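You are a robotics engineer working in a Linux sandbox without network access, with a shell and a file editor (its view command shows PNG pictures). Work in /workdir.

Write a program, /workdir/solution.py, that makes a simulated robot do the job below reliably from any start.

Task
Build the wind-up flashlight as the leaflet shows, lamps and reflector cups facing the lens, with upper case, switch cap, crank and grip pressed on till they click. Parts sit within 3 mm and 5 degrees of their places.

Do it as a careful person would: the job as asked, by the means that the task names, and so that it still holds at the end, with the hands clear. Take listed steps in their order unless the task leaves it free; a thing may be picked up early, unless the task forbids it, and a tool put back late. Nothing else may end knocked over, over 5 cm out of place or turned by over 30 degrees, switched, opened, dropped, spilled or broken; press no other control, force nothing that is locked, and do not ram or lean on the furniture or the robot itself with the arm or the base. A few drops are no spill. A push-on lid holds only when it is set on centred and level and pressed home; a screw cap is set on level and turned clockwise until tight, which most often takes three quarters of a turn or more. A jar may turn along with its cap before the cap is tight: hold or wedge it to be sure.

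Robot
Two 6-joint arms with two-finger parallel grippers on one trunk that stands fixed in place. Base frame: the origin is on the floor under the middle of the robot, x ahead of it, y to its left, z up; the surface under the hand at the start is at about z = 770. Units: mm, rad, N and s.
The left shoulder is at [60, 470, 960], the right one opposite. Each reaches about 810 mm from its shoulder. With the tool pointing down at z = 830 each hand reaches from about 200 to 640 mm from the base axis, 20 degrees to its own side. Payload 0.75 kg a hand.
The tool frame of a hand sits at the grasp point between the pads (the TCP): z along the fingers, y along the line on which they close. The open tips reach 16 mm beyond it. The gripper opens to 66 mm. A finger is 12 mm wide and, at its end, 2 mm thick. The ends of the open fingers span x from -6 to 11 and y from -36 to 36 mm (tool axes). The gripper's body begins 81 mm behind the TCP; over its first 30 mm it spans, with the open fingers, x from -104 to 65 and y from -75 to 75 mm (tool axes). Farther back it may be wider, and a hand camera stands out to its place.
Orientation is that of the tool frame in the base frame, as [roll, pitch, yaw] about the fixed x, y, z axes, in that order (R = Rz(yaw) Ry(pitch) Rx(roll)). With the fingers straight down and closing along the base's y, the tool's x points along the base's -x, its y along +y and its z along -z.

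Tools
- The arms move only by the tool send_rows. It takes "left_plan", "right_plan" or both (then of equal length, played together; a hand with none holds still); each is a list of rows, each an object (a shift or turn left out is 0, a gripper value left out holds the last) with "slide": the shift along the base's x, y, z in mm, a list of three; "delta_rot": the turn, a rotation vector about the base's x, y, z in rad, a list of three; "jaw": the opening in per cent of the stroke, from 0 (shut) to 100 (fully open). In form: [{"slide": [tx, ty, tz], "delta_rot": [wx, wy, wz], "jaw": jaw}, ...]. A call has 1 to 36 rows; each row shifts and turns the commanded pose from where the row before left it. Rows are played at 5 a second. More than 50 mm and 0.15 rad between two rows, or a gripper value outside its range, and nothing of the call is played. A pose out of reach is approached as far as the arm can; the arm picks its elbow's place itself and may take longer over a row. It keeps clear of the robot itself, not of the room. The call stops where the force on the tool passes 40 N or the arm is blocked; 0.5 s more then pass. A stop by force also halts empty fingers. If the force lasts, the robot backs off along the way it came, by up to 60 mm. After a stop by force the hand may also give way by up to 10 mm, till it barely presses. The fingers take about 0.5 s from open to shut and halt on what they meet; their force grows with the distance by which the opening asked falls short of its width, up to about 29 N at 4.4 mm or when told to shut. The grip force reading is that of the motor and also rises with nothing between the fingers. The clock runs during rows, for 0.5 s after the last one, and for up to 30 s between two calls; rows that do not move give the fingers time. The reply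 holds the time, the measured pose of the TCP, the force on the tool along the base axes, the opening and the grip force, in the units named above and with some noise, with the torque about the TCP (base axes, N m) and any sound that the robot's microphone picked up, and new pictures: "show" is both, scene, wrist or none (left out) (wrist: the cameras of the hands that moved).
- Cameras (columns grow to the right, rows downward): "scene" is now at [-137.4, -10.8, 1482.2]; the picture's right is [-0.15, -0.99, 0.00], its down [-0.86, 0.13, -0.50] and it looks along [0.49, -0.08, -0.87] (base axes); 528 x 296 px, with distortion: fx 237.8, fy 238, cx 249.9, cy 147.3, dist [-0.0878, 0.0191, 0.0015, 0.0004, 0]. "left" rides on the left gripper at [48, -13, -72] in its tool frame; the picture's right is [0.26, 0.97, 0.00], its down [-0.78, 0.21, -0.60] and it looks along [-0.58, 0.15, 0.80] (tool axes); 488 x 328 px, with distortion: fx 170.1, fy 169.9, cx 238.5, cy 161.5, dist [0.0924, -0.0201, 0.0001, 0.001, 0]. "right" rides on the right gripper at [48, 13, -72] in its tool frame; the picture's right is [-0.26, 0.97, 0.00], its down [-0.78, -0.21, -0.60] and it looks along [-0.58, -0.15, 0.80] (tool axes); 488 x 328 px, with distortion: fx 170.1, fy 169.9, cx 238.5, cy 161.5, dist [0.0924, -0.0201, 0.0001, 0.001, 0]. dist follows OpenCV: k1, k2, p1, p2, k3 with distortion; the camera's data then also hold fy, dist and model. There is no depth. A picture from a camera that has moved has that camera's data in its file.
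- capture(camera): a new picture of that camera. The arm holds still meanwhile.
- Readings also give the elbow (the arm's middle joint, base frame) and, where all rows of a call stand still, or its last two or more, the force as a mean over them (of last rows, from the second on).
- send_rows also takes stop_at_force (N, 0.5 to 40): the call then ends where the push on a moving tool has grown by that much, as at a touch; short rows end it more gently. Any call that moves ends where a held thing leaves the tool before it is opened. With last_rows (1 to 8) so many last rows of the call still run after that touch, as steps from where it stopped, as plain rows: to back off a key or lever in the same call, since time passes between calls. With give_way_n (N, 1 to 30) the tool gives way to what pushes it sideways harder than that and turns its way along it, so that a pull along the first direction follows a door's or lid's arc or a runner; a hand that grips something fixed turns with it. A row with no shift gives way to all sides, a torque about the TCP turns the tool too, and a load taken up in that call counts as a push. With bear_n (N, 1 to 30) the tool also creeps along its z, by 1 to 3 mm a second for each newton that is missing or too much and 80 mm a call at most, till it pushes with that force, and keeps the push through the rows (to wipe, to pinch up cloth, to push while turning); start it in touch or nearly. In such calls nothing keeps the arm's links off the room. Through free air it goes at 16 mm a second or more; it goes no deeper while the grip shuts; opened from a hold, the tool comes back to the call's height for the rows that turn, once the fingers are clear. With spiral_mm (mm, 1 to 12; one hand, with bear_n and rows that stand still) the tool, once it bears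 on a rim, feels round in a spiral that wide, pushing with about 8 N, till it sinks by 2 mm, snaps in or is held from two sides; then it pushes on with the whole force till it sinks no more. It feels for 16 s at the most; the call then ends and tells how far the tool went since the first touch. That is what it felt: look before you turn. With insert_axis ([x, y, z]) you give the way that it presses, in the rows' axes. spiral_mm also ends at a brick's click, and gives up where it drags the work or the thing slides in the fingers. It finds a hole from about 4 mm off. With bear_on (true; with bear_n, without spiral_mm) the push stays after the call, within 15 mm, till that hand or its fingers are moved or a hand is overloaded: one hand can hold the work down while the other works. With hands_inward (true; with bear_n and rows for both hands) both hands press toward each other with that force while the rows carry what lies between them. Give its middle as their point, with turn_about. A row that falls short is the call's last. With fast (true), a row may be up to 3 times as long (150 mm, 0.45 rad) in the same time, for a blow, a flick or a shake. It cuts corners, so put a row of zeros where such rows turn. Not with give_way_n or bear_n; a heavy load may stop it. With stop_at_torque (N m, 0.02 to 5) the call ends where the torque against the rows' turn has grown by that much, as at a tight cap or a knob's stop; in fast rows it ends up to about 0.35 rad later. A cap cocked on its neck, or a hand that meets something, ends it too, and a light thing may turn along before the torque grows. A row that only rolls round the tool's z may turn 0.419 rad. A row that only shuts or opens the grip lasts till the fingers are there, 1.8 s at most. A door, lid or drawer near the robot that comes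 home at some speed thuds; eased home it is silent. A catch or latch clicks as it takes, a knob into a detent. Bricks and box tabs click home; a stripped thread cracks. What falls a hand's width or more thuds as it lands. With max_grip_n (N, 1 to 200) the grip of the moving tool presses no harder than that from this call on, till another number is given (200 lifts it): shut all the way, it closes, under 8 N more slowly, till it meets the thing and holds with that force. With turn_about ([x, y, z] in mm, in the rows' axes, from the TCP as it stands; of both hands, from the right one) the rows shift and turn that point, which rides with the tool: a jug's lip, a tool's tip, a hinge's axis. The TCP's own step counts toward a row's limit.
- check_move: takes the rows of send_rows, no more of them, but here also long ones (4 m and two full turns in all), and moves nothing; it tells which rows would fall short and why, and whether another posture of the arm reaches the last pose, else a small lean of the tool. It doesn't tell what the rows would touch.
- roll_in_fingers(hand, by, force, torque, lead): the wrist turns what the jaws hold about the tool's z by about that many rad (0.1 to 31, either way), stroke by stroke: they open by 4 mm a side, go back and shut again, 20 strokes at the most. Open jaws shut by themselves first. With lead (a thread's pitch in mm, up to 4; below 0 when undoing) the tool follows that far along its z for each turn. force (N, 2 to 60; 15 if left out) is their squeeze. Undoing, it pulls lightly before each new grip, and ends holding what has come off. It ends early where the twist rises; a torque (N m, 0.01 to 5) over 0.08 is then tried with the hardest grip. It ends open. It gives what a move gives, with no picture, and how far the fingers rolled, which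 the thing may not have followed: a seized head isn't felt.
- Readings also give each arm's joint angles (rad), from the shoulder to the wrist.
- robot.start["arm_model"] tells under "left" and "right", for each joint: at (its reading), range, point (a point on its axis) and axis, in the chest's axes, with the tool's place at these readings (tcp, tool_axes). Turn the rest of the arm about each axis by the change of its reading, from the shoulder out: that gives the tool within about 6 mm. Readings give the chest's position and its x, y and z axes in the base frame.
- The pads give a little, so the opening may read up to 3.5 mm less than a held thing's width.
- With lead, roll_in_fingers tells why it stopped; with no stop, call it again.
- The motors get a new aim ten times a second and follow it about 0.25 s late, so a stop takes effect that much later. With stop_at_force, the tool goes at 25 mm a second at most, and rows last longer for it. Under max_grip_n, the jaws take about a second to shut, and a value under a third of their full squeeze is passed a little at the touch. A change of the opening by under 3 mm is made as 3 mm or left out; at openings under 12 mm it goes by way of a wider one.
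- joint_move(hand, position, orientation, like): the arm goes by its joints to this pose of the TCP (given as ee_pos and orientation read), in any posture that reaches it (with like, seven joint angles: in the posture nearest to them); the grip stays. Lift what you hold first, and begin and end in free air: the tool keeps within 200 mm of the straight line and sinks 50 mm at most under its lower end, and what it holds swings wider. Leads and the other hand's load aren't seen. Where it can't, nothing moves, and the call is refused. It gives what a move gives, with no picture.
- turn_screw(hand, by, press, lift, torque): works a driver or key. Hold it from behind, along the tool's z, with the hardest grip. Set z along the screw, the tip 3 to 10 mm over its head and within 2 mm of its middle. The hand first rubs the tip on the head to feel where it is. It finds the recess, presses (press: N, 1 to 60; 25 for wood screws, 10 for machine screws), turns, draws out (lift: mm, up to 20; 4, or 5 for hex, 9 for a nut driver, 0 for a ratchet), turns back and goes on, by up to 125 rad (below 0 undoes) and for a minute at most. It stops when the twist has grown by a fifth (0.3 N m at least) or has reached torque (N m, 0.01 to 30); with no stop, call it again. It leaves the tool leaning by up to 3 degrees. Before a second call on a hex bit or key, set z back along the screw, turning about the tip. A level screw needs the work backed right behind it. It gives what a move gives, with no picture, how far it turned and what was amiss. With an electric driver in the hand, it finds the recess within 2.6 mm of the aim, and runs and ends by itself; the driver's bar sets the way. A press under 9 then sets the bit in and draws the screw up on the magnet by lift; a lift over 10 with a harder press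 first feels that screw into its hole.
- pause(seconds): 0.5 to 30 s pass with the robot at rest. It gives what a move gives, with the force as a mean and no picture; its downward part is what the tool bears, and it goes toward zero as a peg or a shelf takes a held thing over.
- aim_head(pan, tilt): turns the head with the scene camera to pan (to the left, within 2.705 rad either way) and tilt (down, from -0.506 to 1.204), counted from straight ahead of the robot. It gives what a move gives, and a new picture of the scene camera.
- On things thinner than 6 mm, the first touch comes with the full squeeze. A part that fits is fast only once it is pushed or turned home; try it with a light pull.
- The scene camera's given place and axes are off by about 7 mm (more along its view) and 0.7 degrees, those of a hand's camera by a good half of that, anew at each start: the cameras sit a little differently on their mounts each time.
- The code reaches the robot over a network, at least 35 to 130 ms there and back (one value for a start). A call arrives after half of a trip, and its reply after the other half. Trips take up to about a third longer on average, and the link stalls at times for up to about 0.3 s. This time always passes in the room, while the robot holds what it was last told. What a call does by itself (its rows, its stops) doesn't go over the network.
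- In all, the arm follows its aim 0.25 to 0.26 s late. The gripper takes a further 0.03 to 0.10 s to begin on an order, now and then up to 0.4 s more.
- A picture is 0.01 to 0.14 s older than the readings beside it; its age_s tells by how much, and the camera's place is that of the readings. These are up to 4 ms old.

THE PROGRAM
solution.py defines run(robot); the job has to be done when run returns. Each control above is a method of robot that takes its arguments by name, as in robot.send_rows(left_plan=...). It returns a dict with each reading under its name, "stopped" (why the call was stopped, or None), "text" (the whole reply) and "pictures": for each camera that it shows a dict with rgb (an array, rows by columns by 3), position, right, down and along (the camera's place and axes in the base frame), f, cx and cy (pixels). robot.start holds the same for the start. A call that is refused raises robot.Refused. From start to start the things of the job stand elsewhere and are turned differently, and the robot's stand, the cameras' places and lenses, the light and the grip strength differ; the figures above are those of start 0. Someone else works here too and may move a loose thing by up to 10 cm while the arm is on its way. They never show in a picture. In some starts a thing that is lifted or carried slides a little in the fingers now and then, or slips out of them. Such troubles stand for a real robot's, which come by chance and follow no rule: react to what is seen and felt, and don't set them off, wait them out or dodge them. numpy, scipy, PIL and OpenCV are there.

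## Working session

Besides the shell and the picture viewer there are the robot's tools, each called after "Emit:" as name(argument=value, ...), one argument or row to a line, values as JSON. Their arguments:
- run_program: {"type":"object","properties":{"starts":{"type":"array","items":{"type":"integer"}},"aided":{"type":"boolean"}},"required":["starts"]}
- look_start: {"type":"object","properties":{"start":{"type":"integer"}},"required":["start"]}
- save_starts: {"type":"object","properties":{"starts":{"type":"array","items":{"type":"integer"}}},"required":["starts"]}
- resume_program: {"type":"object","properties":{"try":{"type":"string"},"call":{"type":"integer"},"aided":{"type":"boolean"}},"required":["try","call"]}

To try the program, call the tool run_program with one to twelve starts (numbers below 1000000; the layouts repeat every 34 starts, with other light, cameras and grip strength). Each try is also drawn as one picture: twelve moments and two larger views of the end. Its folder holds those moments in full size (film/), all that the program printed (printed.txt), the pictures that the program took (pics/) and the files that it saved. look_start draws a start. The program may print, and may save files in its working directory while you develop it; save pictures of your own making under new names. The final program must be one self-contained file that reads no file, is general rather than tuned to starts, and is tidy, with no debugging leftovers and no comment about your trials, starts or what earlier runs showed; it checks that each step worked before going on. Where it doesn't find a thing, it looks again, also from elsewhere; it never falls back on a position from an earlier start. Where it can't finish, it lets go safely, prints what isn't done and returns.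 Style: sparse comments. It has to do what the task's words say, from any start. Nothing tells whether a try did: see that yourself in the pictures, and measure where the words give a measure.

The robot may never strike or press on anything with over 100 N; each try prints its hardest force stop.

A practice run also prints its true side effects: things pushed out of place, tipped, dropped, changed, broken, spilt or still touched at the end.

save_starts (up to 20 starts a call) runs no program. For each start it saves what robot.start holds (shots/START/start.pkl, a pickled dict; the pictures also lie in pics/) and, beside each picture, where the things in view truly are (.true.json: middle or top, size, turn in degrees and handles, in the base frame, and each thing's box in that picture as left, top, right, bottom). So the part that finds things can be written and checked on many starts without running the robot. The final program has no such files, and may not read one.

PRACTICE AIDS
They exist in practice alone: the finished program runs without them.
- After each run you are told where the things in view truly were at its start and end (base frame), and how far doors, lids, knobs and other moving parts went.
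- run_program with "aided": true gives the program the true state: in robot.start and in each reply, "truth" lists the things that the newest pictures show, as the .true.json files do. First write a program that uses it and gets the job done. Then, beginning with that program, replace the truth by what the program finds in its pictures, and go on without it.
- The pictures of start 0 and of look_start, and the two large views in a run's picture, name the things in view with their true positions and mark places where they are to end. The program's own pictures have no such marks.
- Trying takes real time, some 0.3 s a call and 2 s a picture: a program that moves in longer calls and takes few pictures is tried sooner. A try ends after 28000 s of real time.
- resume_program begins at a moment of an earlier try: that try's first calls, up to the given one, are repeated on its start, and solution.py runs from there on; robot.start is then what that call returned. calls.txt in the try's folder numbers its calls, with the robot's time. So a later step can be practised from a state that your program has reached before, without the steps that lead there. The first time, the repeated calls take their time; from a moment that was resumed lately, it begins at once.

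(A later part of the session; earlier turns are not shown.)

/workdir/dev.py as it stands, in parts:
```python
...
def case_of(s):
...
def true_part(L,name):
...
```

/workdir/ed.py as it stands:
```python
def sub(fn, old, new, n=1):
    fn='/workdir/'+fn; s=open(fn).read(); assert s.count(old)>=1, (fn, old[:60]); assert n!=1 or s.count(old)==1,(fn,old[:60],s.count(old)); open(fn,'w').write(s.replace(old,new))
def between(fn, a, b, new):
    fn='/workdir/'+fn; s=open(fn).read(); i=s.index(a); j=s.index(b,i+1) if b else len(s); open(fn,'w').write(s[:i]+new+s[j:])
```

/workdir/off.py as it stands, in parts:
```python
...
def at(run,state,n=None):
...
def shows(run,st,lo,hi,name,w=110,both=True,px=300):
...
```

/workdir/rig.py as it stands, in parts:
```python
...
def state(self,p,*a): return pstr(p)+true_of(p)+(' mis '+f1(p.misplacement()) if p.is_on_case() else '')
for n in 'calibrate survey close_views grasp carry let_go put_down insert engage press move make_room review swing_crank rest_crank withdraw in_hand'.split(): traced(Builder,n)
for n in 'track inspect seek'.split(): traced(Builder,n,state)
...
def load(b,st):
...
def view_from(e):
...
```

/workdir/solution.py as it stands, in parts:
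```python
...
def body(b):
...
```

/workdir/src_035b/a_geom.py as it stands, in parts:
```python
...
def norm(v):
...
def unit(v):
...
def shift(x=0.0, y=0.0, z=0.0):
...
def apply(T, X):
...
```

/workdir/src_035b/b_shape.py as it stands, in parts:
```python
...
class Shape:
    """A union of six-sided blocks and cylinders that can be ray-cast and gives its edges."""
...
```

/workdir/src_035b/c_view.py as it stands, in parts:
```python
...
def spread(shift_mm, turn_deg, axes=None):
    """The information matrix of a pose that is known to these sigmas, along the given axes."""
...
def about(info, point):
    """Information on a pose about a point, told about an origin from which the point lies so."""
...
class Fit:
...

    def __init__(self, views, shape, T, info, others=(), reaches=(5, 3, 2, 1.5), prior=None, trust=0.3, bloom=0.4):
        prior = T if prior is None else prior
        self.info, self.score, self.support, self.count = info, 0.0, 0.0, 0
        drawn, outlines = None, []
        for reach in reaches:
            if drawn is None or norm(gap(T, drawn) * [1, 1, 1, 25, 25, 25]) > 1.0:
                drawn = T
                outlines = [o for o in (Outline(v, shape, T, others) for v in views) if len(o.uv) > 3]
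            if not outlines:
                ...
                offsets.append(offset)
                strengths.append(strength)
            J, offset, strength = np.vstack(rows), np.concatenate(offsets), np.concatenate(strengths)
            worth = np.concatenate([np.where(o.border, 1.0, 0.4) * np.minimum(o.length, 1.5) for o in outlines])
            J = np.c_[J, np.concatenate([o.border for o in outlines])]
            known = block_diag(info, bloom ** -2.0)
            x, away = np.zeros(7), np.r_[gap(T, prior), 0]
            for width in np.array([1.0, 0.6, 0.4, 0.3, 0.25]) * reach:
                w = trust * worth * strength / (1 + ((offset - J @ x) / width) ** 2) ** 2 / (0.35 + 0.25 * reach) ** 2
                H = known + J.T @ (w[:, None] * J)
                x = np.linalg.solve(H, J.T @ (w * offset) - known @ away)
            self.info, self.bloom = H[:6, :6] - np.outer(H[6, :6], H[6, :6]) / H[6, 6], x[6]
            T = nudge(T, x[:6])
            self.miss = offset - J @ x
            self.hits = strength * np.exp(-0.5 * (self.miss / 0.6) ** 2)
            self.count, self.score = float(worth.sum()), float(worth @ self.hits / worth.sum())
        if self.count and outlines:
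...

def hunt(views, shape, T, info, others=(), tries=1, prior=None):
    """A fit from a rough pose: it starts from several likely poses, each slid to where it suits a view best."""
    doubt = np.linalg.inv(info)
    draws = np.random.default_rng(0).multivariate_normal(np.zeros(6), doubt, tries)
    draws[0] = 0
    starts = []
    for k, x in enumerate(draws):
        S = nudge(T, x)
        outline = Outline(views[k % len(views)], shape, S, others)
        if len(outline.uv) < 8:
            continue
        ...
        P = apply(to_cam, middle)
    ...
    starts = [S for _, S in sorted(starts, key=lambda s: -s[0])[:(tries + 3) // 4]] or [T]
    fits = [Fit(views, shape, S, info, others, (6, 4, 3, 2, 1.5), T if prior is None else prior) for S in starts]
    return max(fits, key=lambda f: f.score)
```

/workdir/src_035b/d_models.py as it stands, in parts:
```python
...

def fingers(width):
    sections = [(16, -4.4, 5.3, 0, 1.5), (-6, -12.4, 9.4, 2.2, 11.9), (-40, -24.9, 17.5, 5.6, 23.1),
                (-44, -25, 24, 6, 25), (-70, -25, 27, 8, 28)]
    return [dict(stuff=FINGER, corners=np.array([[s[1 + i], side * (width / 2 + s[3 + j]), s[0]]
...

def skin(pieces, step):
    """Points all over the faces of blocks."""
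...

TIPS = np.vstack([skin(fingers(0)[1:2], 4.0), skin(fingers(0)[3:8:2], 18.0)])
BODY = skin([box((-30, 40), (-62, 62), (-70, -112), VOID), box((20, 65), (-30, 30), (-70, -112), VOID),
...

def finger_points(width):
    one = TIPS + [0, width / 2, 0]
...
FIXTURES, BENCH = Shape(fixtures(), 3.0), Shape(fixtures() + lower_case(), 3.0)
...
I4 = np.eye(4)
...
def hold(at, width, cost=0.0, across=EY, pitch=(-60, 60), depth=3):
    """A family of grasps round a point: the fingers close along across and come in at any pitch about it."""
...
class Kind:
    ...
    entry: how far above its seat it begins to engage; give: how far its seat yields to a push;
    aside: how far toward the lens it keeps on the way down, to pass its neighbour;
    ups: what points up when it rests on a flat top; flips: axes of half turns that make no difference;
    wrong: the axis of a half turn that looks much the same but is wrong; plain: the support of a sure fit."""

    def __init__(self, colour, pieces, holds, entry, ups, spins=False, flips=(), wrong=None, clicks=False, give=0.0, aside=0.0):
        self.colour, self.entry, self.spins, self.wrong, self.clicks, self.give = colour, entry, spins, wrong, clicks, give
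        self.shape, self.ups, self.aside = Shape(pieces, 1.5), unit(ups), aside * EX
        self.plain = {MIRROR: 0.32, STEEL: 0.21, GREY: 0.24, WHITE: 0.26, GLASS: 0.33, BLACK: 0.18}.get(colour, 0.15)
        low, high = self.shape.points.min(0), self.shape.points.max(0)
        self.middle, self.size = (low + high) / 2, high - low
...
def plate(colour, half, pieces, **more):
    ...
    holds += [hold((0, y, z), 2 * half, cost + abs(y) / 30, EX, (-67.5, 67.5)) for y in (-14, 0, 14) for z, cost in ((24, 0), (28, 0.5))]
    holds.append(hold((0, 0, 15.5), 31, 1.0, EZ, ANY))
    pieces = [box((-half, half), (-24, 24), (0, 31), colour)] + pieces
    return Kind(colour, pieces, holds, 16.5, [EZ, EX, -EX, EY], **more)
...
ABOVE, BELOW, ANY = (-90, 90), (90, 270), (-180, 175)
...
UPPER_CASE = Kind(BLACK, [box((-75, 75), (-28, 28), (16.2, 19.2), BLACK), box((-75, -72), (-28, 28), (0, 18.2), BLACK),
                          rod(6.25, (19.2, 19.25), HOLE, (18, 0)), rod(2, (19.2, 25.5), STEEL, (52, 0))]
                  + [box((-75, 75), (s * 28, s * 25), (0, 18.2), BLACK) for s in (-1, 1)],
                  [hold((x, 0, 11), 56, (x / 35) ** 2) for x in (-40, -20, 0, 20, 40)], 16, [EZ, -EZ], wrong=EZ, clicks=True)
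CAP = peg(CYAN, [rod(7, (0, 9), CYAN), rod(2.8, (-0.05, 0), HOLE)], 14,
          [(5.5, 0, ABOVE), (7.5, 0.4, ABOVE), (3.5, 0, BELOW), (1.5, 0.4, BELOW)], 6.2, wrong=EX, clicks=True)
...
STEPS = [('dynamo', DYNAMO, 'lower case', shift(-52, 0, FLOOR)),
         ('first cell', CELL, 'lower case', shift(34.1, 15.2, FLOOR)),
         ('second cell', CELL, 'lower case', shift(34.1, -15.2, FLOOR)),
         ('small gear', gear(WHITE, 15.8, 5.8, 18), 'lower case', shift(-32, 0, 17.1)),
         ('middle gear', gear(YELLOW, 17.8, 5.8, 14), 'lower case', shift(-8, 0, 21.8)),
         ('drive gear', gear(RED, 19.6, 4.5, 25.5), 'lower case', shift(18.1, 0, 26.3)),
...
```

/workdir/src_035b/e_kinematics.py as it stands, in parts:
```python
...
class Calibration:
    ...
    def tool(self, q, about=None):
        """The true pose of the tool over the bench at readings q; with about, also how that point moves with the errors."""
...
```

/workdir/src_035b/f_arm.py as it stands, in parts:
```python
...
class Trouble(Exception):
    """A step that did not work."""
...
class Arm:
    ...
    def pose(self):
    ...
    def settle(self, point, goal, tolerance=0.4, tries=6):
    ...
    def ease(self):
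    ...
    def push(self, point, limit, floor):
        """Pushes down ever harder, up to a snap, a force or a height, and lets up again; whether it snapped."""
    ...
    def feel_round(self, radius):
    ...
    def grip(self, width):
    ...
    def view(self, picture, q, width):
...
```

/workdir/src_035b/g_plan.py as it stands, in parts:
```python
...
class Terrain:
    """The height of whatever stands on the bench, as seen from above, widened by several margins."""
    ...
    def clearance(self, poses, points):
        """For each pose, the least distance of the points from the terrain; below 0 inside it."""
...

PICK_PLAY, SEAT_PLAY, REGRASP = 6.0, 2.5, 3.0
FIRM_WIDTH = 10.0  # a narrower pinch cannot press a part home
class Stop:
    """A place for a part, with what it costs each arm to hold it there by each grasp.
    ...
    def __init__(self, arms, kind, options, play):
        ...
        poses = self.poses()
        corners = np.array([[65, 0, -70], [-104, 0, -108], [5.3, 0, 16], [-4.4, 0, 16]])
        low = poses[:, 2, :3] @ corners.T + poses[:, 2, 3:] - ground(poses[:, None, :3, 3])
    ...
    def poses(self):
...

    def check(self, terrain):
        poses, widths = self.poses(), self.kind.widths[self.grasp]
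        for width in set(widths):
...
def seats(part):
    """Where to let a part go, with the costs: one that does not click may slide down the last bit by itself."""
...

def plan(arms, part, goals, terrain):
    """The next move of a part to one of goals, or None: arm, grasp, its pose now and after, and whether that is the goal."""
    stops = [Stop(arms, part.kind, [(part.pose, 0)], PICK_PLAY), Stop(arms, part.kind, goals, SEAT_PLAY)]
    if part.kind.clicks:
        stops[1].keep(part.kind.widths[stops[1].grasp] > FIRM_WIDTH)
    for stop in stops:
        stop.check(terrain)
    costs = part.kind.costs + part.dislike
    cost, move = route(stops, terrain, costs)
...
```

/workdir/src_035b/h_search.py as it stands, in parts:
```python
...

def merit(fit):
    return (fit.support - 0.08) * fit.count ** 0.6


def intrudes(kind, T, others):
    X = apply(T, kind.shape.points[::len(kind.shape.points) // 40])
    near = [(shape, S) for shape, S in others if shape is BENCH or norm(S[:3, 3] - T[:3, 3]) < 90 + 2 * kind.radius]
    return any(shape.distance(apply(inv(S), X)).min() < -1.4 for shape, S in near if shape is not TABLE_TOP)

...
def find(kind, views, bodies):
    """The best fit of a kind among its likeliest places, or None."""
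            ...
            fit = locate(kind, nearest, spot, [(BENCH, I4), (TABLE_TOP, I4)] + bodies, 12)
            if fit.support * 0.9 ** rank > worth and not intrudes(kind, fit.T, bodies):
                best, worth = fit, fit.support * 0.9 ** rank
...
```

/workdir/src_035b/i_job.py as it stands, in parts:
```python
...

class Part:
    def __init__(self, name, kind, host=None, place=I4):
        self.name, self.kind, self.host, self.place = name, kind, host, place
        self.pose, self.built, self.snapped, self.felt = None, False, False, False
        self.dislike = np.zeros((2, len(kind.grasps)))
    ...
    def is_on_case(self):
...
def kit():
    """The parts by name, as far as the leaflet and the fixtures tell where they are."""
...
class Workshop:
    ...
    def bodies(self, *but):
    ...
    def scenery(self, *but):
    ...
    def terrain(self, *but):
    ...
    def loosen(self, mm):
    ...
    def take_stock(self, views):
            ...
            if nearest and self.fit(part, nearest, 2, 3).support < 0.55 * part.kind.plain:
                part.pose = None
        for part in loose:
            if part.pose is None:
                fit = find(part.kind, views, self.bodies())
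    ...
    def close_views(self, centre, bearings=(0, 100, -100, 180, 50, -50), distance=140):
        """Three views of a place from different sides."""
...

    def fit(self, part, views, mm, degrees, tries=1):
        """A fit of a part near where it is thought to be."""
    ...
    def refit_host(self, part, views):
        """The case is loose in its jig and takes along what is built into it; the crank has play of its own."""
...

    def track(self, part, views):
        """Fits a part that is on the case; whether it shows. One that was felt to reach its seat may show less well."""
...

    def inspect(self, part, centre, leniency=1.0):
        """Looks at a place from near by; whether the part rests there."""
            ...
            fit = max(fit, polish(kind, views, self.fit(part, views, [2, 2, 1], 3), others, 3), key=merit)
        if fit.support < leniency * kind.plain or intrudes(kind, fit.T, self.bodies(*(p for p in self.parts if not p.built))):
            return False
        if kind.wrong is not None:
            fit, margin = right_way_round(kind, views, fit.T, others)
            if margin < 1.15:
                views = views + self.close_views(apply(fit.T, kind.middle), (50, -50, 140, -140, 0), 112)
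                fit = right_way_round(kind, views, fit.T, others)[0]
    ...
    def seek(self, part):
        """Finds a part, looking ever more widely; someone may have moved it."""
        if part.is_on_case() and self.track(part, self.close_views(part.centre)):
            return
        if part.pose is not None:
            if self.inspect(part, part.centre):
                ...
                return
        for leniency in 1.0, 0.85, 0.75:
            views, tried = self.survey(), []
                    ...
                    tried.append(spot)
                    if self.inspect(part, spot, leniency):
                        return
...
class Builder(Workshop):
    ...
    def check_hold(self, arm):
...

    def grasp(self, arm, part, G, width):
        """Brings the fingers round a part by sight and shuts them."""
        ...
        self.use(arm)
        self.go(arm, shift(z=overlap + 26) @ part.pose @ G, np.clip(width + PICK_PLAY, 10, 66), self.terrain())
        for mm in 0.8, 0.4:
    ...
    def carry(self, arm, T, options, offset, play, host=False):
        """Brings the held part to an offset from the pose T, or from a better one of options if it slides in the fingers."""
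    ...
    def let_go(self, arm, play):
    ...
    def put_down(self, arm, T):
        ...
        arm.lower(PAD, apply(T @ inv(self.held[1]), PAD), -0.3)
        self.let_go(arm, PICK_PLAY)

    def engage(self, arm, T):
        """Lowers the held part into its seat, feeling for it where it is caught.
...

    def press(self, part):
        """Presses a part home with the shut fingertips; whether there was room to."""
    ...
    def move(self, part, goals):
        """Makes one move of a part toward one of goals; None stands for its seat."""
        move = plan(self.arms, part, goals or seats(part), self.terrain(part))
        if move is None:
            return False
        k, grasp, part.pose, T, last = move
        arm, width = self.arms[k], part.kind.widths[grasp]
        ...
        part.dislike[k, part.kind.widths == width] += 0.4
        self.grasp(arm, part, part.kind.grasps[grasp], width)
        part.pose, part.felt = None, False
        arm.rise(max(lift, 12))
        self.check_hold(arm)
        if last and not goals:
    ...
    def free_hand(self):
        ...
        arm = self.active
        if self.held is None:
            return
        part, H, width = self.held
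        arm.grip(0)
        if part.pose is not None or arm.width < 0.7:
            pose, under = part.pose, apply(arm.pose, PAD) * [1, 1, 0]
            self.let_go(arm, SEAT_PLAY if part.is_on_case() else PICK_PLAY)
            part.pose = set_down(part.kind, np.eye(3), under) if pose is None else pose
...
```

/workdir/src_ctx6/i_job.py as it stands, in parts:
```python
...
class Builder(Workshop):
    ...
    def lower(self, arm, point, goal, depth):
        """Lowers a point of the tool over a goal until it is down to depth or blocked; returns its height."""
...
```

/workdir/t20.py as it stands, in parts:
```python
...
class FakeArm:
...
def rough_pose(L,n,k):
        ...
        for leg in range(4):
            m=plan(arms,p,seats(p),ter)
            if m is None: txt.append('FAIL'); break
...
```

```bash
cd /workdir; cat > e1.py <<'E'
from ed import *
sub('src/d_models.py','''def fingers(width):
    sections = [(16, -4.4, 5.3, 0, 1.5), (-6, -12.4, 9.4, 2.2, 11.9), (-40, -24.9, 17.5, 5.6, 23.1),
                (-44, -25, 24, 6, 25), (-70, -25, 27, 8, 28)]''','''def fingers(width, flare=0):
    sections = [(16, -4.4, 5.3, 0, 1.5), (-6, -12.4, 9.4, 2.2, 11.9), (-40, -24.9, 17.5, 5.6, 23.1 + flare / 3),
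                (-44, -25, 24, 6, 25 + flare / 3), (-70, -25, 27, 8, 28 + flare)]''')
between('src/d_models.py','TIPS = np.vstack','def finger_points','''def ribs(piece, step):
    """Points along the four long edges of a finger's piece."""
    low, high = piece['corners'].reshape(2, 4, 3)
    return np.linspace(low, high, int(norm(high[0] - low[0]) / step) + 2).reshape(-1, 3)


FINGER_PIECES = fingers(0, 12)[1::2]
TIPS = np.vstack([skin(FINGER_PIECES[:1], 4.0), skin(FINGER_PIECES[1:], 18.0), ribs(FINGER_PIECES[0], 2.0), ribs(FINGER_PIECES[1], 3.0)])
BODY = skin([box((-30, 40), (-62, 62), (-70, -112), VOID), box((20, 65), (-30, 30), (-70, -112), VOID),
             box((-111, 0), (-24, 24), (-98, -152), VOID), box((-35, 35), (-35, 35), (-112, -230), VOID)], 32.0)


''')
sub('src/g_plan.py','[-104, 0, -108]','[-111, 0, -98]')
E
python e1.py; python -c "
from dev import *
print(len(TIPS),len(BODY))
for n,k,_,_ in STEPS: print(n,len(k.grasps),end='; ')"; (python t20.py 0,1,2,3,4,5,6,7,8,9,10,11,12,13,14,15,16 > /tmp/p1.txt 2>&1 &) ; python t20.py 17,18,19,20,21,22,23,24,25,26,27,28,29,30,31,32,33 > /tmp/p2.txt 2>&1; sleep 20; cat /tmp/p1.txt /tmp/p2.txt | grep -E "FAIL|NOSTROKE|Error" | cut -c1-420; cat /tmp/p1.txt /tmp/p2.txt | wc -l
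```

```text
345 190
dynamo 174; first cell 150; second cell 150; small gear 164; middle gear 144; drive gear 164; lamp board 424; reflector 424; lens 424; upper case 170; switch cap 200; crank 368; grip 146; 3 dyna:L0/0w24 firs:L10/0>L53/38 seco:L15/15 smal:L8/8w12 midd:L7/8w12 driv:L2/23w9 lamp:R30/30w48 refl:R0/0w12>R30/30w48 lens:R23/23w48^ uppe:L15/15 swit:FAIL cran:R37/54w4>L13/23w18 grip:R38/53 L23 L29 14s
14 dyna:R38/38w9 firs:L18/15>L45/45 seco:L0/0>R30/30 smal:L30/30w12 midd:L30/30w12 driv:L10/38w9 lamp:R23/23w3 refl:FAIL lens:R15/15w3^ uppe:R23/23 swit:R15/15 cran:R37/54w4>R31/23w18 grip:R25/23>R38/53 R24 R28 15s
34
```

```bash
cd /workdir; cat /tmp/p1.txt /tmp/p2.txt | grep -E "^(2|19|29|7|12|15) " | cut -c1-420; python - <<'E'
from t20 import *
for L,n in (3,'switch cap'),(14,'reflector'),(2,'reflector'),(19,'reflector'):
    c,t=true_part(L,n); print(L,n,c.round(1),t['tilt'],t['yaw'],case_of(L)[:3,3])
    for m in STEPS:
        c2,t2=true_part(L,m[0])
        if c2 is not None and m[0]!=n and norm(c2-c)<110: print('    ',m[0],c2.round(0),t2['tilt'],t2['yaw'])
E
```

```text
2 dyna:L15/15w9 firs:R37/38 seco:L37/38 smal:L22/23w12 midd:L17/38w12 driv:L30/30w9 lamp:R30/30w3 refl:R23/23w31>R45/45w48 lens:R23/23w48^ uppe:L30/30 swit:R30/30 cran:R45/46w4>L29/38w18 grip:R38/53 R31 R35 9s
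7 dyna:L30/30w9 firs:L45/45 smal:L30/30w12 midd:L38/38w12 driv:L38/38w9 refl:R30/60w48 uppe:L45/45 cran:R37/54w4>L36/45w18 grip:R38/53 R37 R41 6s
12 dyna:R30/30w9 firs:R30/30 seco:L15/15>R30/30 smal:L15/15w12>R30/30w12 midd:L15/15w12>R30/30w12 driv:L30/30w9>R23/23w9 lamp:R23/23w3 refl:R45/45w48>R23/23w48 lens:R15/15w3^ uppe:R30/30 swit:R23/23 cran:R44/44w18>R31/23w18 grip:R30/60 R31 R23 12s
15 dyna:L37/38w9 firs:L30/30 seco:L22/23 smal:L15/15w12 midd:L22/38w12 driv:L22/23w9 lamp:R45/45w48 refl:R45/45w48 lens:R38/38w48^ uppe:L22/23 swit:L30/30 cran:R37/54w4>L14/23w18 grip:R38/53 R37 L36 7s
19 dyna:L0/0w24 firs:L22/23 seco:L15/15 smal:L8/8w12 midd:L6/23w12 driv:L15/15w9 lamp:R30/30w48 refl:R0/0w48>R45/45w48 lens:R23/23w48^ uppe:L15/15 swit:R22/23 cran:R37/54w4>L13/23w18 grip:R30/60 L23 L29 8s
29 dyna:L23/23w9 firs:L38/38 seco:L30/30 smal:L22/23w12 midd:L2/30w12 driv:L30/30w9 lamp:R53/53w3^ refl:R8/8w12>L45/45w12^ lens:R53/53w3^ uppe:L0/0>L37/38 swit:L37/38 cran:R11/11w6>R37/54w4>L29/38w18 grip:R30/60 R45 L44 8s
3 switch cap [63. 64. -5.] 0 33.0 [470.  70. 779.]
     lamp board [135.   0.  15.] 0 -90.0
14 reflector [87. 70. -3.] 90 8.0 [520. -30. 779.]
     dynamo [25. 65.  3.] 0 -109.0
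     lamp board [135.   0.  15.] 0 -90.0
2 reflector [171.  73.  -3.] 90 72.0 [520.  20. 779.]
     lamp board [135.   0.  15.] 0 -90.0
     lens [195.   0.  15.] 0 -90.0
19 reflector [248.  78.  -3.] 90 37.0 [470.  70. 779.]
     lens [195.   0.  15.] 0 -90.0
```

```bash
cd /workdir; cat > t53.py <<'E'
from t20 import *
for L,n in [(int(a.split(':')[0]),a.split(':')[1]) for a in sys.argv[1:]]:
    B=case_of(L); arms=[FakeArm(-1,B),FakeArm(1,B)]; K=kit(); P=list(K.values())[1:]
    done=True
    for p in P:
        if p.name==n: done=False
        p.pose=p.seat if done else rough_pose(L,p.name,p.kind)
    p=K[n]; ter=Terrain([(BENCH,I4)]+[(o.kind.shape,o.pose) for o in P if o is not p and o.pose is not None])
    s=Stop(arms,p.kind,[(p.pose,0)],PICK_PLAY); poses=s.poses(); w=p.kind.widths[s.grasp]
    print(L,n,'reachable',len(poses))
    tips=np.array([ter.clearance(T[None],finger_points(x+PICK_PLAY))[0] for T,x in zip(poses,w)]); body=ter.clearance(poses,BODY)
    sc=np.minimum(tips,body-5.6)
    for i in np.argsort(-sc)[:6]:
        T=poses[i]; X=apply(T,BODY); h=X[:,2]-ter.at(X)[:,4]; Y=apply(T,finger_points(w[i]+6)); g=Y[:,2]-ter.at(Y)[:,0]
        print(' w',w[i],'cost',s.costs[:,i].round(1),'tips %.1f body %.1f'%(tips[i],body[i]),'z',T[:3,2].round(2),'x',T[:3,0].round(2),'worst body',BODY[h.argmin()],X[h.argmin()].round(),'tip',Y[g.argmin()].round())
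E
python t53.py "3:switch cap" "14:reflector"
```

```text
3 switch cap reachable 392
 w 14 cost [inf 17.] tips -2.2 body 8.5 z [-0.5   0.06 -0.87] x [ 0.86 -0.11 -0.5 ] worst body [ 16.7 -62.  -70. ] [126. 119.  62.] tip [68. 49. -2.]
 w 14 cost [inf 17.] tips -2.2 body 8.5 z [-0.5   0.06 -0.87] x [ 0.86 -0.11 -0.5 ] worst body [ 16.7 -62.  -70. ] [126. 119.  62.] tip [68. 49. -2.]
 w 14 cost [inf 5.6] tips -2.2 body 15.6 z [-0.48  0.15 -0.87] x [ 0.83 -0.25 -0.5 ] worst body [ 65.  30. -70.] [147.   7.  38.] tip [65. 49. -2.]
 w 14 cost [inf 5.6] tips -2.2 body 15.6 z [-0.48  0.15 -0.87] x [ 0.83 -0.25 -0.5 ] worst body [ 65.  30. -70.] [147.   7.  38.] tip [65. 49. -2.]
 w 14 cost [13.1  inf] tips -2.6 body 7.3 z [ 0.11  0.37 -0.92] x [-0.27 -0.88 -0.38] worst body [ 42.5  30.  -70. ] [14.  5. 59.] tip [68. 28. 37.]
 w 14 cost [13.1  inf] tips -2.6 body 7.3 z [ 0.11  0.37 -0.92] x [-0.27 -0.88 -0.38] worst body [ 42.5  30.  -70. ] [14.  5. 59.] tip [68. 28. 37.]
14 reflector reachable 25
 w 48 cost [inf 4.5] tips -0.4 body 15.2 z [-0.04  0.26 -0.97] x [ 0.13 -0.96 -0.26] worst body [ 40.  62. -70.] [35. -7. 67.] tip [58. 49. -0.]
 w 48 cost [inf  1.] tips -2.2 body 13.5 z [-0.05  0.38 -0.92] x [ 0.13 -0.91 -0.38] worst body [ 40.  62. -70.] [ 36. -16.  59.] tip [58. 49. -2.]
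 w 48 cost [inf 2.4] tips -2.3 body 17.5 z [-0.04  0.26 -0.97] x [-0.13  0.96  0.26] worst body [-30. -62. -70.] [34.  2. 69.] tip [59. 49. -2.]
 w 48 cost [inf 0.8] tips -3.1 body 9.0 z [-0.07  0.5  -0.87] x [ 0.12 -0.86 -0.5 ] worst body [ 40.  62. -70.] [ 37. -23.  49.] tip [58. 49. -3.]
 w 48 cost [inf 0.9] tips -3.3 body 10.3 z [-0.05  0.38 -0.92] x [-0.13  0.91  0.38] worst body [-30. -62. -70.] [35. -7. 62.] tip [59. 49. -3.]
 w 48 cost [inf 3.4] tips -5.4 body 15.2 z [-0.04  0.26 -0.97] x [ 0.13 -0.96 -0.26] worst body [ 40.  62. -70.] [ 36. -10.  67.] tip [62. 49. -5.]
```

```bash
cd /workdir; cat > e2.py <<'E'
from ed import *
sub('src/d_models.py',"    holds.append(hold((0, 0, 15.5), 31, 1.0, EZ, ANY))\n","    holds += [hold((0, 0, 15.5), 31, 1.0, EZ, ANY)] + [hold((0, 0, 15.5), 48, 1.2, pitch=(a, a + 60)) for a in (-120, 60)]\n")
sub('src/g_plan.py','PICK_PLAY, SEAT_PLAY, REGRASP = 6.0, 2.5, 3.0','PICK_PLAY, TIGHT_PLAY, SEAT_PLAY, REGRASP = 6.0, 3.5, 2.5, 3.0')
between('src/g_plan.py','def plan(arms','    if part.kind.clicks:','''def plan(arms, part, goals, terrain, play):
    """The next move of a part to one of goals, or None: arm, grasp, its pose now and after, and whether that is the goal."""
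    stops = [Stop(arms, part.kind, [(part.pose, 0)], play), Stop(arms, part.kind, goals, SEAT_PLAY)]
''')
sub('src/g_plan.py','''    for stop in stops:
        stop.check(terrain)
    costs = part''','''    stops[0].check(terrain, 2.0 * (play < PICK_PLAY))
    stops[1].check(terrain)
    costs = part''')
sub('src/g_plan.py','''    def check(self, terrain):
        poses, widths = self.poses(), self.kind.widths[self.grasp]''','''    def check(self, terrain, graze=0.0):
        poses, widths = shift(z=graze) @ self.poses(), self.kind.widths[self.grasp]''')
sub('t20.py','m=plan(arms,p,seats(p),ter)','m=plan(arms,p,seats(p),ter,PICK_PLAY)\n            if m is None: txt.append("tight"); m=plan(arms,p,seats(p),ter,TIGHT_PLAY)')
E
python e2.py; python t20.py 3,14,2,19
```

```text
3 dyna:L0/0w24 firs:L10/0>L53/38 seco:L15/15 smal:L8/8w12 midd:L7/8w12 driv:L2/23w9 lamp:R30/30w48 refl:R0/0w12>R30/30w48 lens:R23/23w48^ uppe:L15/15 swit:tight>R30/30 cran:R37/54w4>L13/23w18 grip:R38/53 L23 L29 16s
14 dyna:R38/38w9 firs:L18/15>L45/45 seco:L0/0>R30/30 smal:L30/30w12 midd:L30/30w12 driv:L10/38w9 lamp:R23/23w3 refl:R23/23w48>R45/45w48 lens:R15/15w3^ uppe:R23/23 swit:R15/15 cran:R37/54w4>R31/23w18 grip:R25/23>R38/53 R24 R28 16s
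2 dyna:L15/15w9 firs:R37/38 seco:L37/38 smal:L22/23w12 midd:L17/38w12 driv:L30/30w9 lamp:R30/30w3 refl:R23/23w31>R45/45w48 lens:R23/23w48^ uppe:L30/30 swit:R30/30 cran:R45/46w4>L29/38w18 grip:R38/53 R31 R35 9s
19 dyna:L0/0w24 firs:L22/23 seco:L15/15 smal:L8/8w12 midd:L6/23w12 driv:L15/15w9 lamp:R30/30w48 refl:R8/8w48>R45/45w48 lens:R23/23w48^ uppe:L15/15 swit:R22/23 cran:R37/54w4>L13/23w18 grip:R30/60 L23 L29 9s
```

```bash
cd /workdir; grep -n "BUILD upper" runs/035_start{34,49,66}/log.txt | cut -c1-100; python lv.py 035_34 575 612 3 | cut -c1-190
```

```text
runs/035_start34/log.txt:1220: 545 ==== BUILD upper case robot time 1078 real 1249 cpu 137 MB 348
runs/035_start49/log.txt:1363: 613 ==== BUILD upper case robot time 1204 real 1332 cpu 139 MB 343
runs/035_start66/log.txt:1269: 609 ==== BUILD upper case robot time 1227 real 1381 cpu 123 MB 342
575 l settle 0.9,-1.2,45.7|1,-2,2 0.4,-0.2,46.2|-7,7,-1 1.5,0.0,46.9|-7,7,0 1.6,0.2,46.9|-4,5,-1 1.0,-0.5,47.0|-5,5,-1 w55.0
579 > lower 0.9,0.1,24.9 0.6,-0.3,20.1 0.00 14.50
580 l lower 1.0,-0.4,45.2|-6,6,1 2.2,0.4,45.0|-6,6,2 1.6,0.4,42.2|6,-5,5 0.4,0.4,38.8|7,-6,3 1.0,0.6,38.2|4,-3,5 0.9,0.7,38.2|6,-5,9 w55.0
585 < lower 9.22 F9
585 > lower 0.9,0.1,24.9 0.6,-0.3,20.1 0.00 inf 8.00
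586 l lower 1.0,0.9,38.2|4,-4,10 w55.0
586 < lower 9.17 F10
586 > push 0.9,0.1,24.9 31.00 17.59
587 l push 1.1,1.0,38.3|0,0,6 1.0,1.1,38.1|5,-4,13 0.4,0.5,38.0|0,-1,12 0.3,0.6,37.9|0,-0,18 0.3,0.6,37.9|3,-1,23 0.3,0.7,37.8|2,-1,28 0.3,0.6,37.8|3,-2,29 0.3,0.6,37.8|-0,0,29 0.2,0.6,37.8|
598 < push False
598 > let_go left 2.50
599 l grip 0.8,0.5,37.9|-2,4,0 w59.2
600 l rise 0.9,0.3,41.5|-7,7,-0 0.5,0.0,43.4|-6,6,-1 1.8,1.2,51.8|-5,5,-0 1.2,0.6,55.5|-2,2,-2 w59.2
603 < move True
603 > seek upper case@0.6,-0.3,32.8 t0
603 > close_views 0.6,-0.3,32.8
604 l travel -25.6,-16.2,64.1|7,-8,-1 w65.9
605 l shot -25.7,-16.2,64.2|7,-6,-1 w65.9
605 ~ place_view score 0.49 -0.2,-0.9,-0.0,-0.0,-0.0,0.1
606 l travel 8.5,-13.6,74.6|-4,7,-0 w65.9
607 l shot 9.0,-13.6,74.8|-5,6,-1 w65.9
607 ~ place_view score 0.51 0.2,0.2,-0.1,0.0,-0.0,-0.1
609 l travel -9.5,30.5,66.0|-1,2,0 w65.9
610 l shot -9.4,30.6,65.9|-1,2,1 w65.9
610 ~ place_view score 0.31 0.0,0.3,-0.2,0.1,0.0,0.0
610 ~ place_view score 0.30 0.1,0.3,-0.2,0.1,0.0,0.0
610 > track upper case@0.6,-0.3,32.8 t0 .
610 ~ refit_host lower case sup 0.27/0.15 n404 d 0.0,-0.3,0.0,0.0,-0.0,-0.1 at 0.7,-0.6,16.6 t0.0
610 ~ track upper case sup 0.11/0.18 n1177 d 0.5,2.1,5.2,2.3,-3.2,-0.7 at 1.1,1.8,38.1 t3.9  TRUE 2.0,2.0,41.0 t10 y-91.0
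610 ~ track upper case sup 0.24/0.18 n1209 d 0.8,2.6,9.0,-8.9,-2.8,-0.9 at 1.5,2.4,41.8 t9.2  TRUE 2.0,2.0,41.0 t10 y-91.0
610 < track True upper case@1.5,2.4,41.8 t9 TRUE 2.0,2.0,41.0 t10 y-91.0 mis 3.0,9.0,9.2
610 < seek - upper case@1.5,2.4,41.8 t9 TRUE 2.0,2.0,41.0 t10 y-91.0 mis 3.0,9.0,9.2
610 > press upper case@1.5,2.4,41.8 t9
610 < press False
610 > move upper case@1.5,2.4,41.8 t9 -
610 > grasp left upper case@1.5,2.4,41.8 t9 T(-1.3,0.0,23.9 l8) .
611 l travel 2.1,2.3,75.3|-2,1,-1 w62.1
612 l shot 2.2,2.3,75.3|-1,1,-1 w62.1
612 ~ place_view score 0.54 0.4,0.2,0.0,0.1,-0.1,0.0
612 ~ grasp upper case sup 0.30/0.18 n332 d -0.3,-0.1,-0.1,-0.3,0.0,0.0 at 1.2,2.3,41.7 t9.5  TRUE 2.0,2.0,41.0 t10 y-91.0
```

```bash
cd /workdir; cat > e3.py <<'E'
from ed import *
J='src/i_job.py'
sub('src/d_models.py','''    aside: how far toward the lens it keeps on the way down, to pass its neighbour;
''','''    aside: how far toward the lens it keeps on the way down, to pass its neighbour; nose: where it fits most tightly;
''')
sub('src/d_models.py','''    def __init__(self, colour, pieces, holds, entry, ups, spins=False, flips=(), wrong=None, clicks=False, give=0.0, aside=0.0):
        self.colour, self.entry, self.spins, self.wrong, self.clicks, self.give = colour, entry, spins, wrong, clicks, give
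        self.shape, self.ups, self.aside = Shape(pieces, 1.5), unit(ups), aside * EX
''','''    def __init__(self, colour, pieces, holds, entry, ups, spins=False, flips=(), wrong=None, clicks=False,
                 give=0.0, aside=0.0, nose=0.0):
        self.colour, self.entry, self.spins, self.wrong, self.clicks, self.give = colour, entry, spins, wrong, clicks, give
        self.shape, self.ups, self.aside, self.nose = Shape(pieces, 1.5), unit(ups), aside * EX, nose * EX
''')
sub('src/d_models.py','''for x in (-40, -20, 0, 20, 40)], 16, [EZ, -EZ], wrong=EZ, clicks=True)''','''for x in (-40, -20, 0, 20, 40)], 16, [EZ, -EZ],
                  wrong=EZ, clicks=True, nose=50)''')
between(J,'    def engage(self','    def press(self','''    def descend(self, arm, point, goal, depth):
        """Lowers a point of the held part to a depth over its seat, feeling for the way in; whether it is in."""
        kind, snaps = self.held[0].kind, arm.snaps
        caught = max(min(kind.entry - 2 - kind.give, 0.62 * kind.entry), depth + 1)
        if kind.aside.any():
            arm.settle(point, goal + 0.7 * kind.aside + EZ * (kind.entry + 1.5), 1.0, 3)
        if kind is UPPER_CASE:
            for y in 0, 1.4, -1.4, 2.4, -2.4:
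                arm.settle(point, goal + (0, y, kind.entry + 1.8), 0.35)
                if arm.lower(point, goal + EY * y, depth, kind.entry - 1.5) < 5:
                    return True
                arm.ease()
            return False
        arm.settle(point, goal + EZ * (kind.entry + 1.8), 0.35)
        heights = [np.inf, arm.lower(point, goal, depth - 0.7 * kind.give, kind.entry - 1.5 - kind.give)]
        while caught < heights[-1] < heights[-2] - 1.5 and arm.snaps == snaps:
            arm.feel_round(3.5)
            heights.append(apply(arm.pose, point)[2] - goal[2])
        return heights[-1] <= caught and abs(apply(arm.pose, point)[0] - goal[0]) < 4.5 or arm.snaps > snaps

    def insert(self, arm, T):
        """Sets the held part into its seat and pushes it home."""
        part, snaps = self.held[0], arm.snaps
        kind = part.kind

        def rise():
            return apply(T, kind.middle)[2] - apply(part.seat, kind.middle)[2]

        def mark(X):
            """The point of the tool that is to meet the seat's point X, and that place."""
            point = apply(self.held[1] @ inv(T) @ shift(z=rise()) @ part.seat, X)
            return point, apply(part.seat, X + EZ * kind.entry) - EZ * kind.entry

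        for _ in range(3):
            T = self.carry(arm, T, seats(part), kind.aside + EZ * (kind.entry + 9 - rise()), SEAT_PLAY, True)
            point, goal = mark(kind.nose)
            engaged = self.descend(arm, point, goal, rise())
            self.check_hold(arm)
            if engaged:
                break
            arm.ease()
            self.loosen(1.0)
            arm.rise(max(goal[2] + kind.entry + 8 - apply(arm.pose, point)[2], 6))
        else:
            raise Trouble(f'the {part.name} does not find its seat')
        point, goal = mark(np.zeros(3))
        if arm.snaps == snaps and apply(arm.pose, point)[2] - goal[2] > rise() + 1.5 + kind.clicks:
            arm.lower(point, goal, rise(), np.inf, 8)
        if kind.clicks:
            part.snapped = arm.snaps > snaps or arm.push(point, 31, goal[2] - 2.5 - 2 * kind.give)
        self.let_go(arm, SEAT_PLAY)
        part.pose, part.felt = shift(z=-rise()) @ T, True

''')
sub(J,'''        self.let_go(arm, PICK_PLAY)

    def descend''','''        self.held[0].felt = True
        self.let_go(arm, PICK_PLAY)

    def descend''')
between(J,'    def track(self','    def inspect(self','''    def track(self, part, views, least=0.5):
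        """Fits a part that is on the case; whether it shows."""
        self.refit_host(part, views)
        plain = part.kind.plain
        best, fit = self.fit(part, views, [0.8, 0.8, 1.5], 2.5, 2), self.fit(part, views, [3, 3, 4], 10, 16)
        if fit.support > max(1.25 * best.support + 0.02, 0.55 * plain):
            best = fit
        if best.support < 0.62 * plain and not part.built and not part.snapped:
            fit = self.fit(part, views, [8, 5, 6], 25, 96)
            others = [(BENCH, I4)] + self.bodies(*(p for p in self.parts if not p.built))
            if fit.support > max(1.5 * best.support, 0.55 * plain) and not intrudes(part.kind, fit.T, others, 2.5):
                best = fit
        if best.support > least * plain:
            part.pose = best.T
        return best.support > least * plain

''')
sub('src/h_search.py','def intrudes(kind, T, others):','def intrudes(kind, T, others, depth=1.4):')
sub('src/h_search.py','.min() < -1.4 for shape','.min() < -depth for shape')
sub('src/h_search.py','''def merit(fit):
''','''def convinces(kind, fit, least):
    return fit.support > least * kind.plain and fit.count > 2.5 * kind.radius


def merit(fit):
''')
sub('src/h_search.py','''            if fit.support * 0.9 ** rank > worth and not intrudes''','''            if convinces(kind, fit, worth / 0.9 ** rank / kind.plain) and not intrudes''')
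sub(J,'''        if fit.support < leniency * kind.plain or intrudes(kind, fit.T, self.bodies(*(p for p in self.parts if not p.built))):
            return False
''','''            if part.felt and norm(apply(fit.T, kind.middle) - part.centre) < 6:
                least = 0.6
        if not convinces(kind, fit, least) or intrudes(kind, fit.T, self.bodies(*(p for p in self.parts if not p.built))):
            return False
''')
sub(J,'def inspect(self, part, centre, leniency=1.0):','def inspect(self, part, centre, least=1.0):')
sub(J,'''views + self.close_views(apply(fit.T, kind.middle), (50, -50, 140, -140, 0), 112)''','''views + self.more_views(apply(fit.T, kind.middle))''')
sub(J,'''    def fit(self, part, views''','''    def more_views(self, centre):
        return self.close_views(centre, (50, -50, 140, -140, 0), 112)

    def fit(self, part, views''')
sub(J,'''        if part.is_on_case() and self.track(part, self.close_views(part.centre)):
            return
''','''        if part.is_on_case():
            views = self.close_views(part.centre)
            if self.track(part, views) or self.track(part, views + self.more_views(part.centre), 0.28 if part.felt else 0.45):
                return
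''')
sub(J,'''        for leniency in 1.0, 0.85, 0.75:''','''        for least in 1.0, 0.85, 0.75:''')
sub(J,'self.inspect(part, spot, leniency)','self.inspect(part, spot, least)')
sub(J,'''class Part:
''','''class Part:
    """felt: the hand has just left it where it is thought to be; dislike: extra costs of grasps already tried."""

''')
sub(J,'''        move = plan(self.arms, part, goals or seats(part), self.terrain(part))
        if move is None:
            return False
''','''        for play in PICK_PLAY, TIGHT_PLAY:
            move = plan(self.arms, part, goals or seats(part), self.terrain(part), play)
            if move is not None:
                break
        else:
            return False
''')
sub(J,'self.grasp(arm, part, part.kind.grasps[grasp], width)','self.grasp(arm, part, part.kind.grasps[grasp], width, play)')
sub(J,'def grasp(self, arm, part, G, width):','def grasp(self, arm, part, G, width, play=PICK_PLAY):')
sub(J,'np.clip(width + PICK_PLAY, 10, 66)','np.clip(width + play, 4 + play, 66)')
sub(J,'''        if self.held is None:
            return
        part, H, width = self.held
        arm.grip(0)''','''        if self.held is None:
            if arm.force > arm.TOUCH or self.terrain().clearance(arm.pose[None], finger_points(arm.width))[0] < 3:
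                arm.ease()
                arm.rise(25)
            return
        part, H, width = self.held
        arm.grip(0)''')
sub('rig.py',"let_go put_down insert engage press","let_go put_down insert descend press")
E
python e3.py; grep -n "engage" t50.py | head -3; python lint.py src/i_job.py 2>&1 | tail -3; cat off.py
```

```text
7:        if '> engage' in l: cur=[st+':']; out[part].append(cur)
15:        if '! engage' in l or '! insert' in l: cur.append('!'); cur=None
  File "x", line 9, in <module>
  File "x", line 12, in Part
NameError: name 'I4' is not defined
from rig import *
class R0:
    start=pickle.load(open('/workdir/shots/0/start.pkl','rb')); Refused=KeyError; n=0; truth={}
G.robot=R0; G.f=open('/dev/null','w')
def at(run,state,n=None):
    run=run.replace('_','_start'); b=Builder(R0); load(b,pickle.load(open('/workdir/runs/%s/%s.pkl'%(run,state),'rb')))
    b.V={e['n']:e for e in views_of(run)}
    if n:
        for p,(T,bu) in zip(b.kit.values(),b.V[min(k for k in b.V if k>=n)]['parts']): p.pose,p.built=T,bu
    return b
def shows(run,st,lo,hi,name,w=110,both=True,px=300):
    ims=[]; b=at(run,st)
    for n in [n for n in b.V if lo<=n<=hi]:
        e=b.V[n]; v=view_from(e); p=b.kit[name]; T=e['parts'][list(b.kit).index(name)][0]
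        if e['held']: T=e['pose']@inv(e['mount'])@e['held'][1]
        if T is None: T=p.seat
        for sh in ([],[(p.kind.shape,T)])[:1+both]:
            ims.append(overlay(v,sh,v.see(apply(T,p.kind.middle)),(w,w),px/w,str(n),gamma=.8))
    return ims
```

```bash
cd /workdir; cat > e4.py <<'E'
from ed import *
J='src/i_job.py'
sub(J,'''                return
            part.pose = None
            fit = find(''','''                return
            part.pose, part.felt = None, False
            fit = find(''')
sub('src/c_view.py','def hunt(views, shape, T, info, others=(), tries=1, prior=None):','def hunt(views, shape, T, info, others=(), tries=1, bloom=0.4):')
sub('src/c_view.py','(6, 4, 3, 2, 1.5), T if prior is None else prior) for S in starts]','(6, 4, 3, 2, 1.5), T, bloom) for S in starts]')
sub('src/c_view.py','prior=None, trust=0.3, bloom=0.4):','prior=None, bloom=0.4):')
sub('src/c_view.py','w = trust * worth','w = 0.3 * worth')
E
python e4.py; grep -n "prior=\|trust" src/*.py | cut -c1-160
cat > t54.py <<'E'
from off import *
import glob
H0=dev._hunt if hasattr(dev,'_hunt') else None
import rig
hunt=rig._hunt
res=[]
for d in sorted(glob.glob('runs/035_start*'))[int(sys.argv[1])::2]:
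    run=d[5:].replace('_start','_'); b=at(run,'s0')
    for n,e in b.V.items():
        if not e['held']: continue
        for p,(T,bu) in zip(b.kit.values(),e['parts']): p.pose,p.built=T,bu
        part=b.kit[e['held'][0]]; H=e['held'][1]; view=view_from(e); tool=e['tool']; view.pose=tool@e['mount']
        row=dict(run=run,n=n,name=part.name,w=e['held'][2])
        for bloom in .4,1.2:
            for key,(mm,deg,tries) in dict(still=([0.5,0.25,0.4],[0.7,1.7,0.7],1),slid=([3,0.4,3],[1.5,10,3],16)).items():
                info=about(spread(mm,deg,tool[:3,:3]),tool[:3,:3]@(PAD-H[:3,3]))
                f=hunt([view],part.kind.shape,tool@H,info,b.scenery(part),tries,bloom)
                M=shift(*part.kind.middle)
                row[key,bloom]=(f.support,f.count,gap(inv(tool)@f.T@M,H@M)*U,f.bloom)
        res.append(row)
pickle.dump(res,open('/tmp/ih%s.pkl'%sys.argv[1],'wb'))
E
(python t54.py 0 > /tmp/a.txt 2>&1 &); python t54.py 1; sleep 30; cat /tmp/a.txt; ls /tmp/ih*
```

```text
src/c_view.py:203:    def __init__(self, views, shape, T, info, others=(), reaches=(5, 3, 2, 1.5), prior=None, bloom=0.4):
/tmp/ih0.pkl
/tmp/ih1.pkl
```

```bash
cd /workdir; cat > t55.py <<'E'
import pickle,numpy as np
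R=pickle.load(open('/tmp/ih0.pkl','rb'))+pickle.load(open('/tmp/ih1.pkl','rb'))
f=lambda v:','.join('%.1f'%x for x in v)
for r in sorted(R,key=lambda r:r['name']):
    o=[];sh=False
    for b in .4,1.2:
        s,l=r['still',b],r['slid',b]
        ratio=(l[0]-.02)*l[1]**.6/(s[0]*s[1]**.6+1e-6)
        big=np.linalg.norm(l[2][:3]-s[2][:3])>1.4 or np.linalg.norm(l[2][3:]-s[2][3:])>3
        sh|=ratio>1.2 and big
        o.append('%.2f>%.2f r%.2f d %s b%.1f'%(s[0],l[0],ratio,f(l[2]),s[3]))
    if sh: print(r['run'][4:],r['n'],r['name'][:7],r['w'],' || '.join(o))
for b in .4,1.2: print(b,np.mean([r['still',b][0] for r in R]),np.mean([r['slid',b][0] for r in R]),np.median([np.abs(r['slid',b][2]) for r in R],0).round(2))
E
python t55.py
```

```text
49 798 crank 4.0 0.10>0.23 r2.06 d -1.3,0.0,2.5,0.3,-4.2,1.3 b0.1 || 0.10>0.22 r1.99 d -1.2,-0.0,2.4,0.3,-4.5,1.3 b0.1
43 315 drive g 9.0 0.10>0.24 r2.13 d 1.5,-0.0,-0.9,0.0,3.7,-0.1 b0.1 || 0.11>0.26 r2.15 d 1.3,-0.1,-0.4,0.1,4.0,-0.4 b0.4
64 291 drive g 9.0 0.11>0.17 r1.39 d 0.4,0.1,-1.4,-0.2,3.0,0.2 b0.0 || 0.14>0.18 r1.21 d 0.2,0.0,-1.0,-0.1,3.1,0.1 b0.4
55 67 dynamo 24.0 0.08>0.27 r3.21 d 1.2,-0.1,0.8,-0.0,0.8,-0.0 b0.0 || 0.07>0.27 r3.50 d 1.3,-0.1,0.5,0.0,0.6,-0.1 b-0.1
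41 108 first c 15 0.08>0.23 r2.61 d 1.3,0.3,0.7,-0.2,0.1,1.3 b-0.0 || 0.09>0.23 r2.43 d 1.3,0.2,0.5,-0.2,-0.1,1.1 b-0.2
66 1006 grip 14.6 0.21>0.34 r1.48 d -0.2,-0.0,-0.5,-0.0,-7.5,-0.3 b0.0 || 0.21>0.31 r1.34 d -0.2,-0.0,-0.7,-0.1,-5.1,-0.3 b0.1
49 375 lamp bo 48.0 0.09>0.15 r1.07 d 1.4,0.0,1.3,0.0,7.2,-0.3 b0.0 || 0.09>0.16 r1.21 d 1.4,0.0,1.4,0.0,7.2,-0.3 b0.1
58 256 middle  11.6 0.19>0.28 r1.41 d 1.1,0.1,-1.8,-0.1,1.1,0.0 b0.0 || 0.21>0.28 r1.23 d 0.4,0.0,-1.1,-0.0,3.0,0.0 b0.4
64 248 middle  11.6 0.23>0.31 r1.25 d 0.7,0.0,-1.4,-0.1,1.1,0.0 b0.0 || 0.29>0.32 r1.00 d 0.3,0.0,-0.9,-0.1,0.9,0.0 b0.7
43 464 reflect 48 0.13>0.23 r1.50 d 1.6,0.1,0.2,0.3,6.3,-1.1 b-0.3 || 0.11>0.21 r1.04 d 1.6,0.0,0.4,0.0,6.1,-0.3 b-0.8
46 550 reflect 48 0.16>0.17 r0.94 d 0.1,-0.0,-0.4,-0.1,0.2,0.2 b0.1 || 0.16>0.39 r1.38 d -2.2,-0.0,-0.7,-0.0,-7.9,0.3 b0.1
46 553 reflect 48 0.14>0.38 r1.44 d -0.0,0.0,0.2,-0.0,0.2,0.1 b0.0 || 0.14>0.37 r1.56 d -2.0,0.0,-0.8,-0.0,-7.9,0.1 b0.1
46 167 second  15 0.23>0.31 r1.24 d -1.0,-0.0,1.6,0.0,-4.0,-0.1 b-0.1 || 0.23>0.39 r1.58 d -0.8,-0.0,0.9,0.1,-3.5,-0.3 b-0.3
46 214 second  15 0.04>0.22 r5.08 d -2.0,0.0,0.1,-0.0,-2.9,0.1 b0.0 || 0.04>0.24 r5.52 d -1.7,0.0,-0.1,-0.0,-2.4,0.0 b0.0
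66 202 second  15 0.13>0.24 r1.61 d -1.1,0.0,0.8,0.0,-3.5,-0.0 b0.0 || 0.18>0.28 r1.38 d -0.9,-0.0,0.7,0.0,-2.9,-0.0 b-0.5
49 223 small g 11.6 0.23>0.30 r1.26 d 1.0,-0.0,-1.9,0.1,1.4,-0.1 b0.0 || 0.25>0.30 r1.13 d 0.6,0.0,-0.9,-0.0,0.9,0.0 b0.3
55 298 small g 11.6 0.18>0.26 r1.38 d 0.7,-0.0,-0.4,-0.1,4.8,0.1 b-0.0 || 0.17>0.28 r1.51 d 0.7,-0.0,-0.1,-0.0,4.7,0.0 b0.1
66 256 small g 11.6 0.24>0.31 r1.22 d 0.6,-0.1,-1.6,0.0,1.9,-0.2 b0.2 || 0.31>0.32 r1.00 d 0.2,-0.0,-0.8,0.1,2.3,-0.3 b0.6
58 530 upper c 56 0.16>0.32 r1.90 d 0.5,0.2,5.4,0.1,-1.9,-0.0 b-0.2 || 0.15>0.32 r2.05 d 0.5,0.2,5.5,0.1,-1.9,-0.0 b-1.0
0.4 0.2593981139527961 0.2916705735418023 [0.3  0.03 0.28 0.06 0.83 0.09]
1.2 0.26694990054872547 0.29928515635412745 [0.24 0.03 0.25 0.06 0.86 0.09]
```

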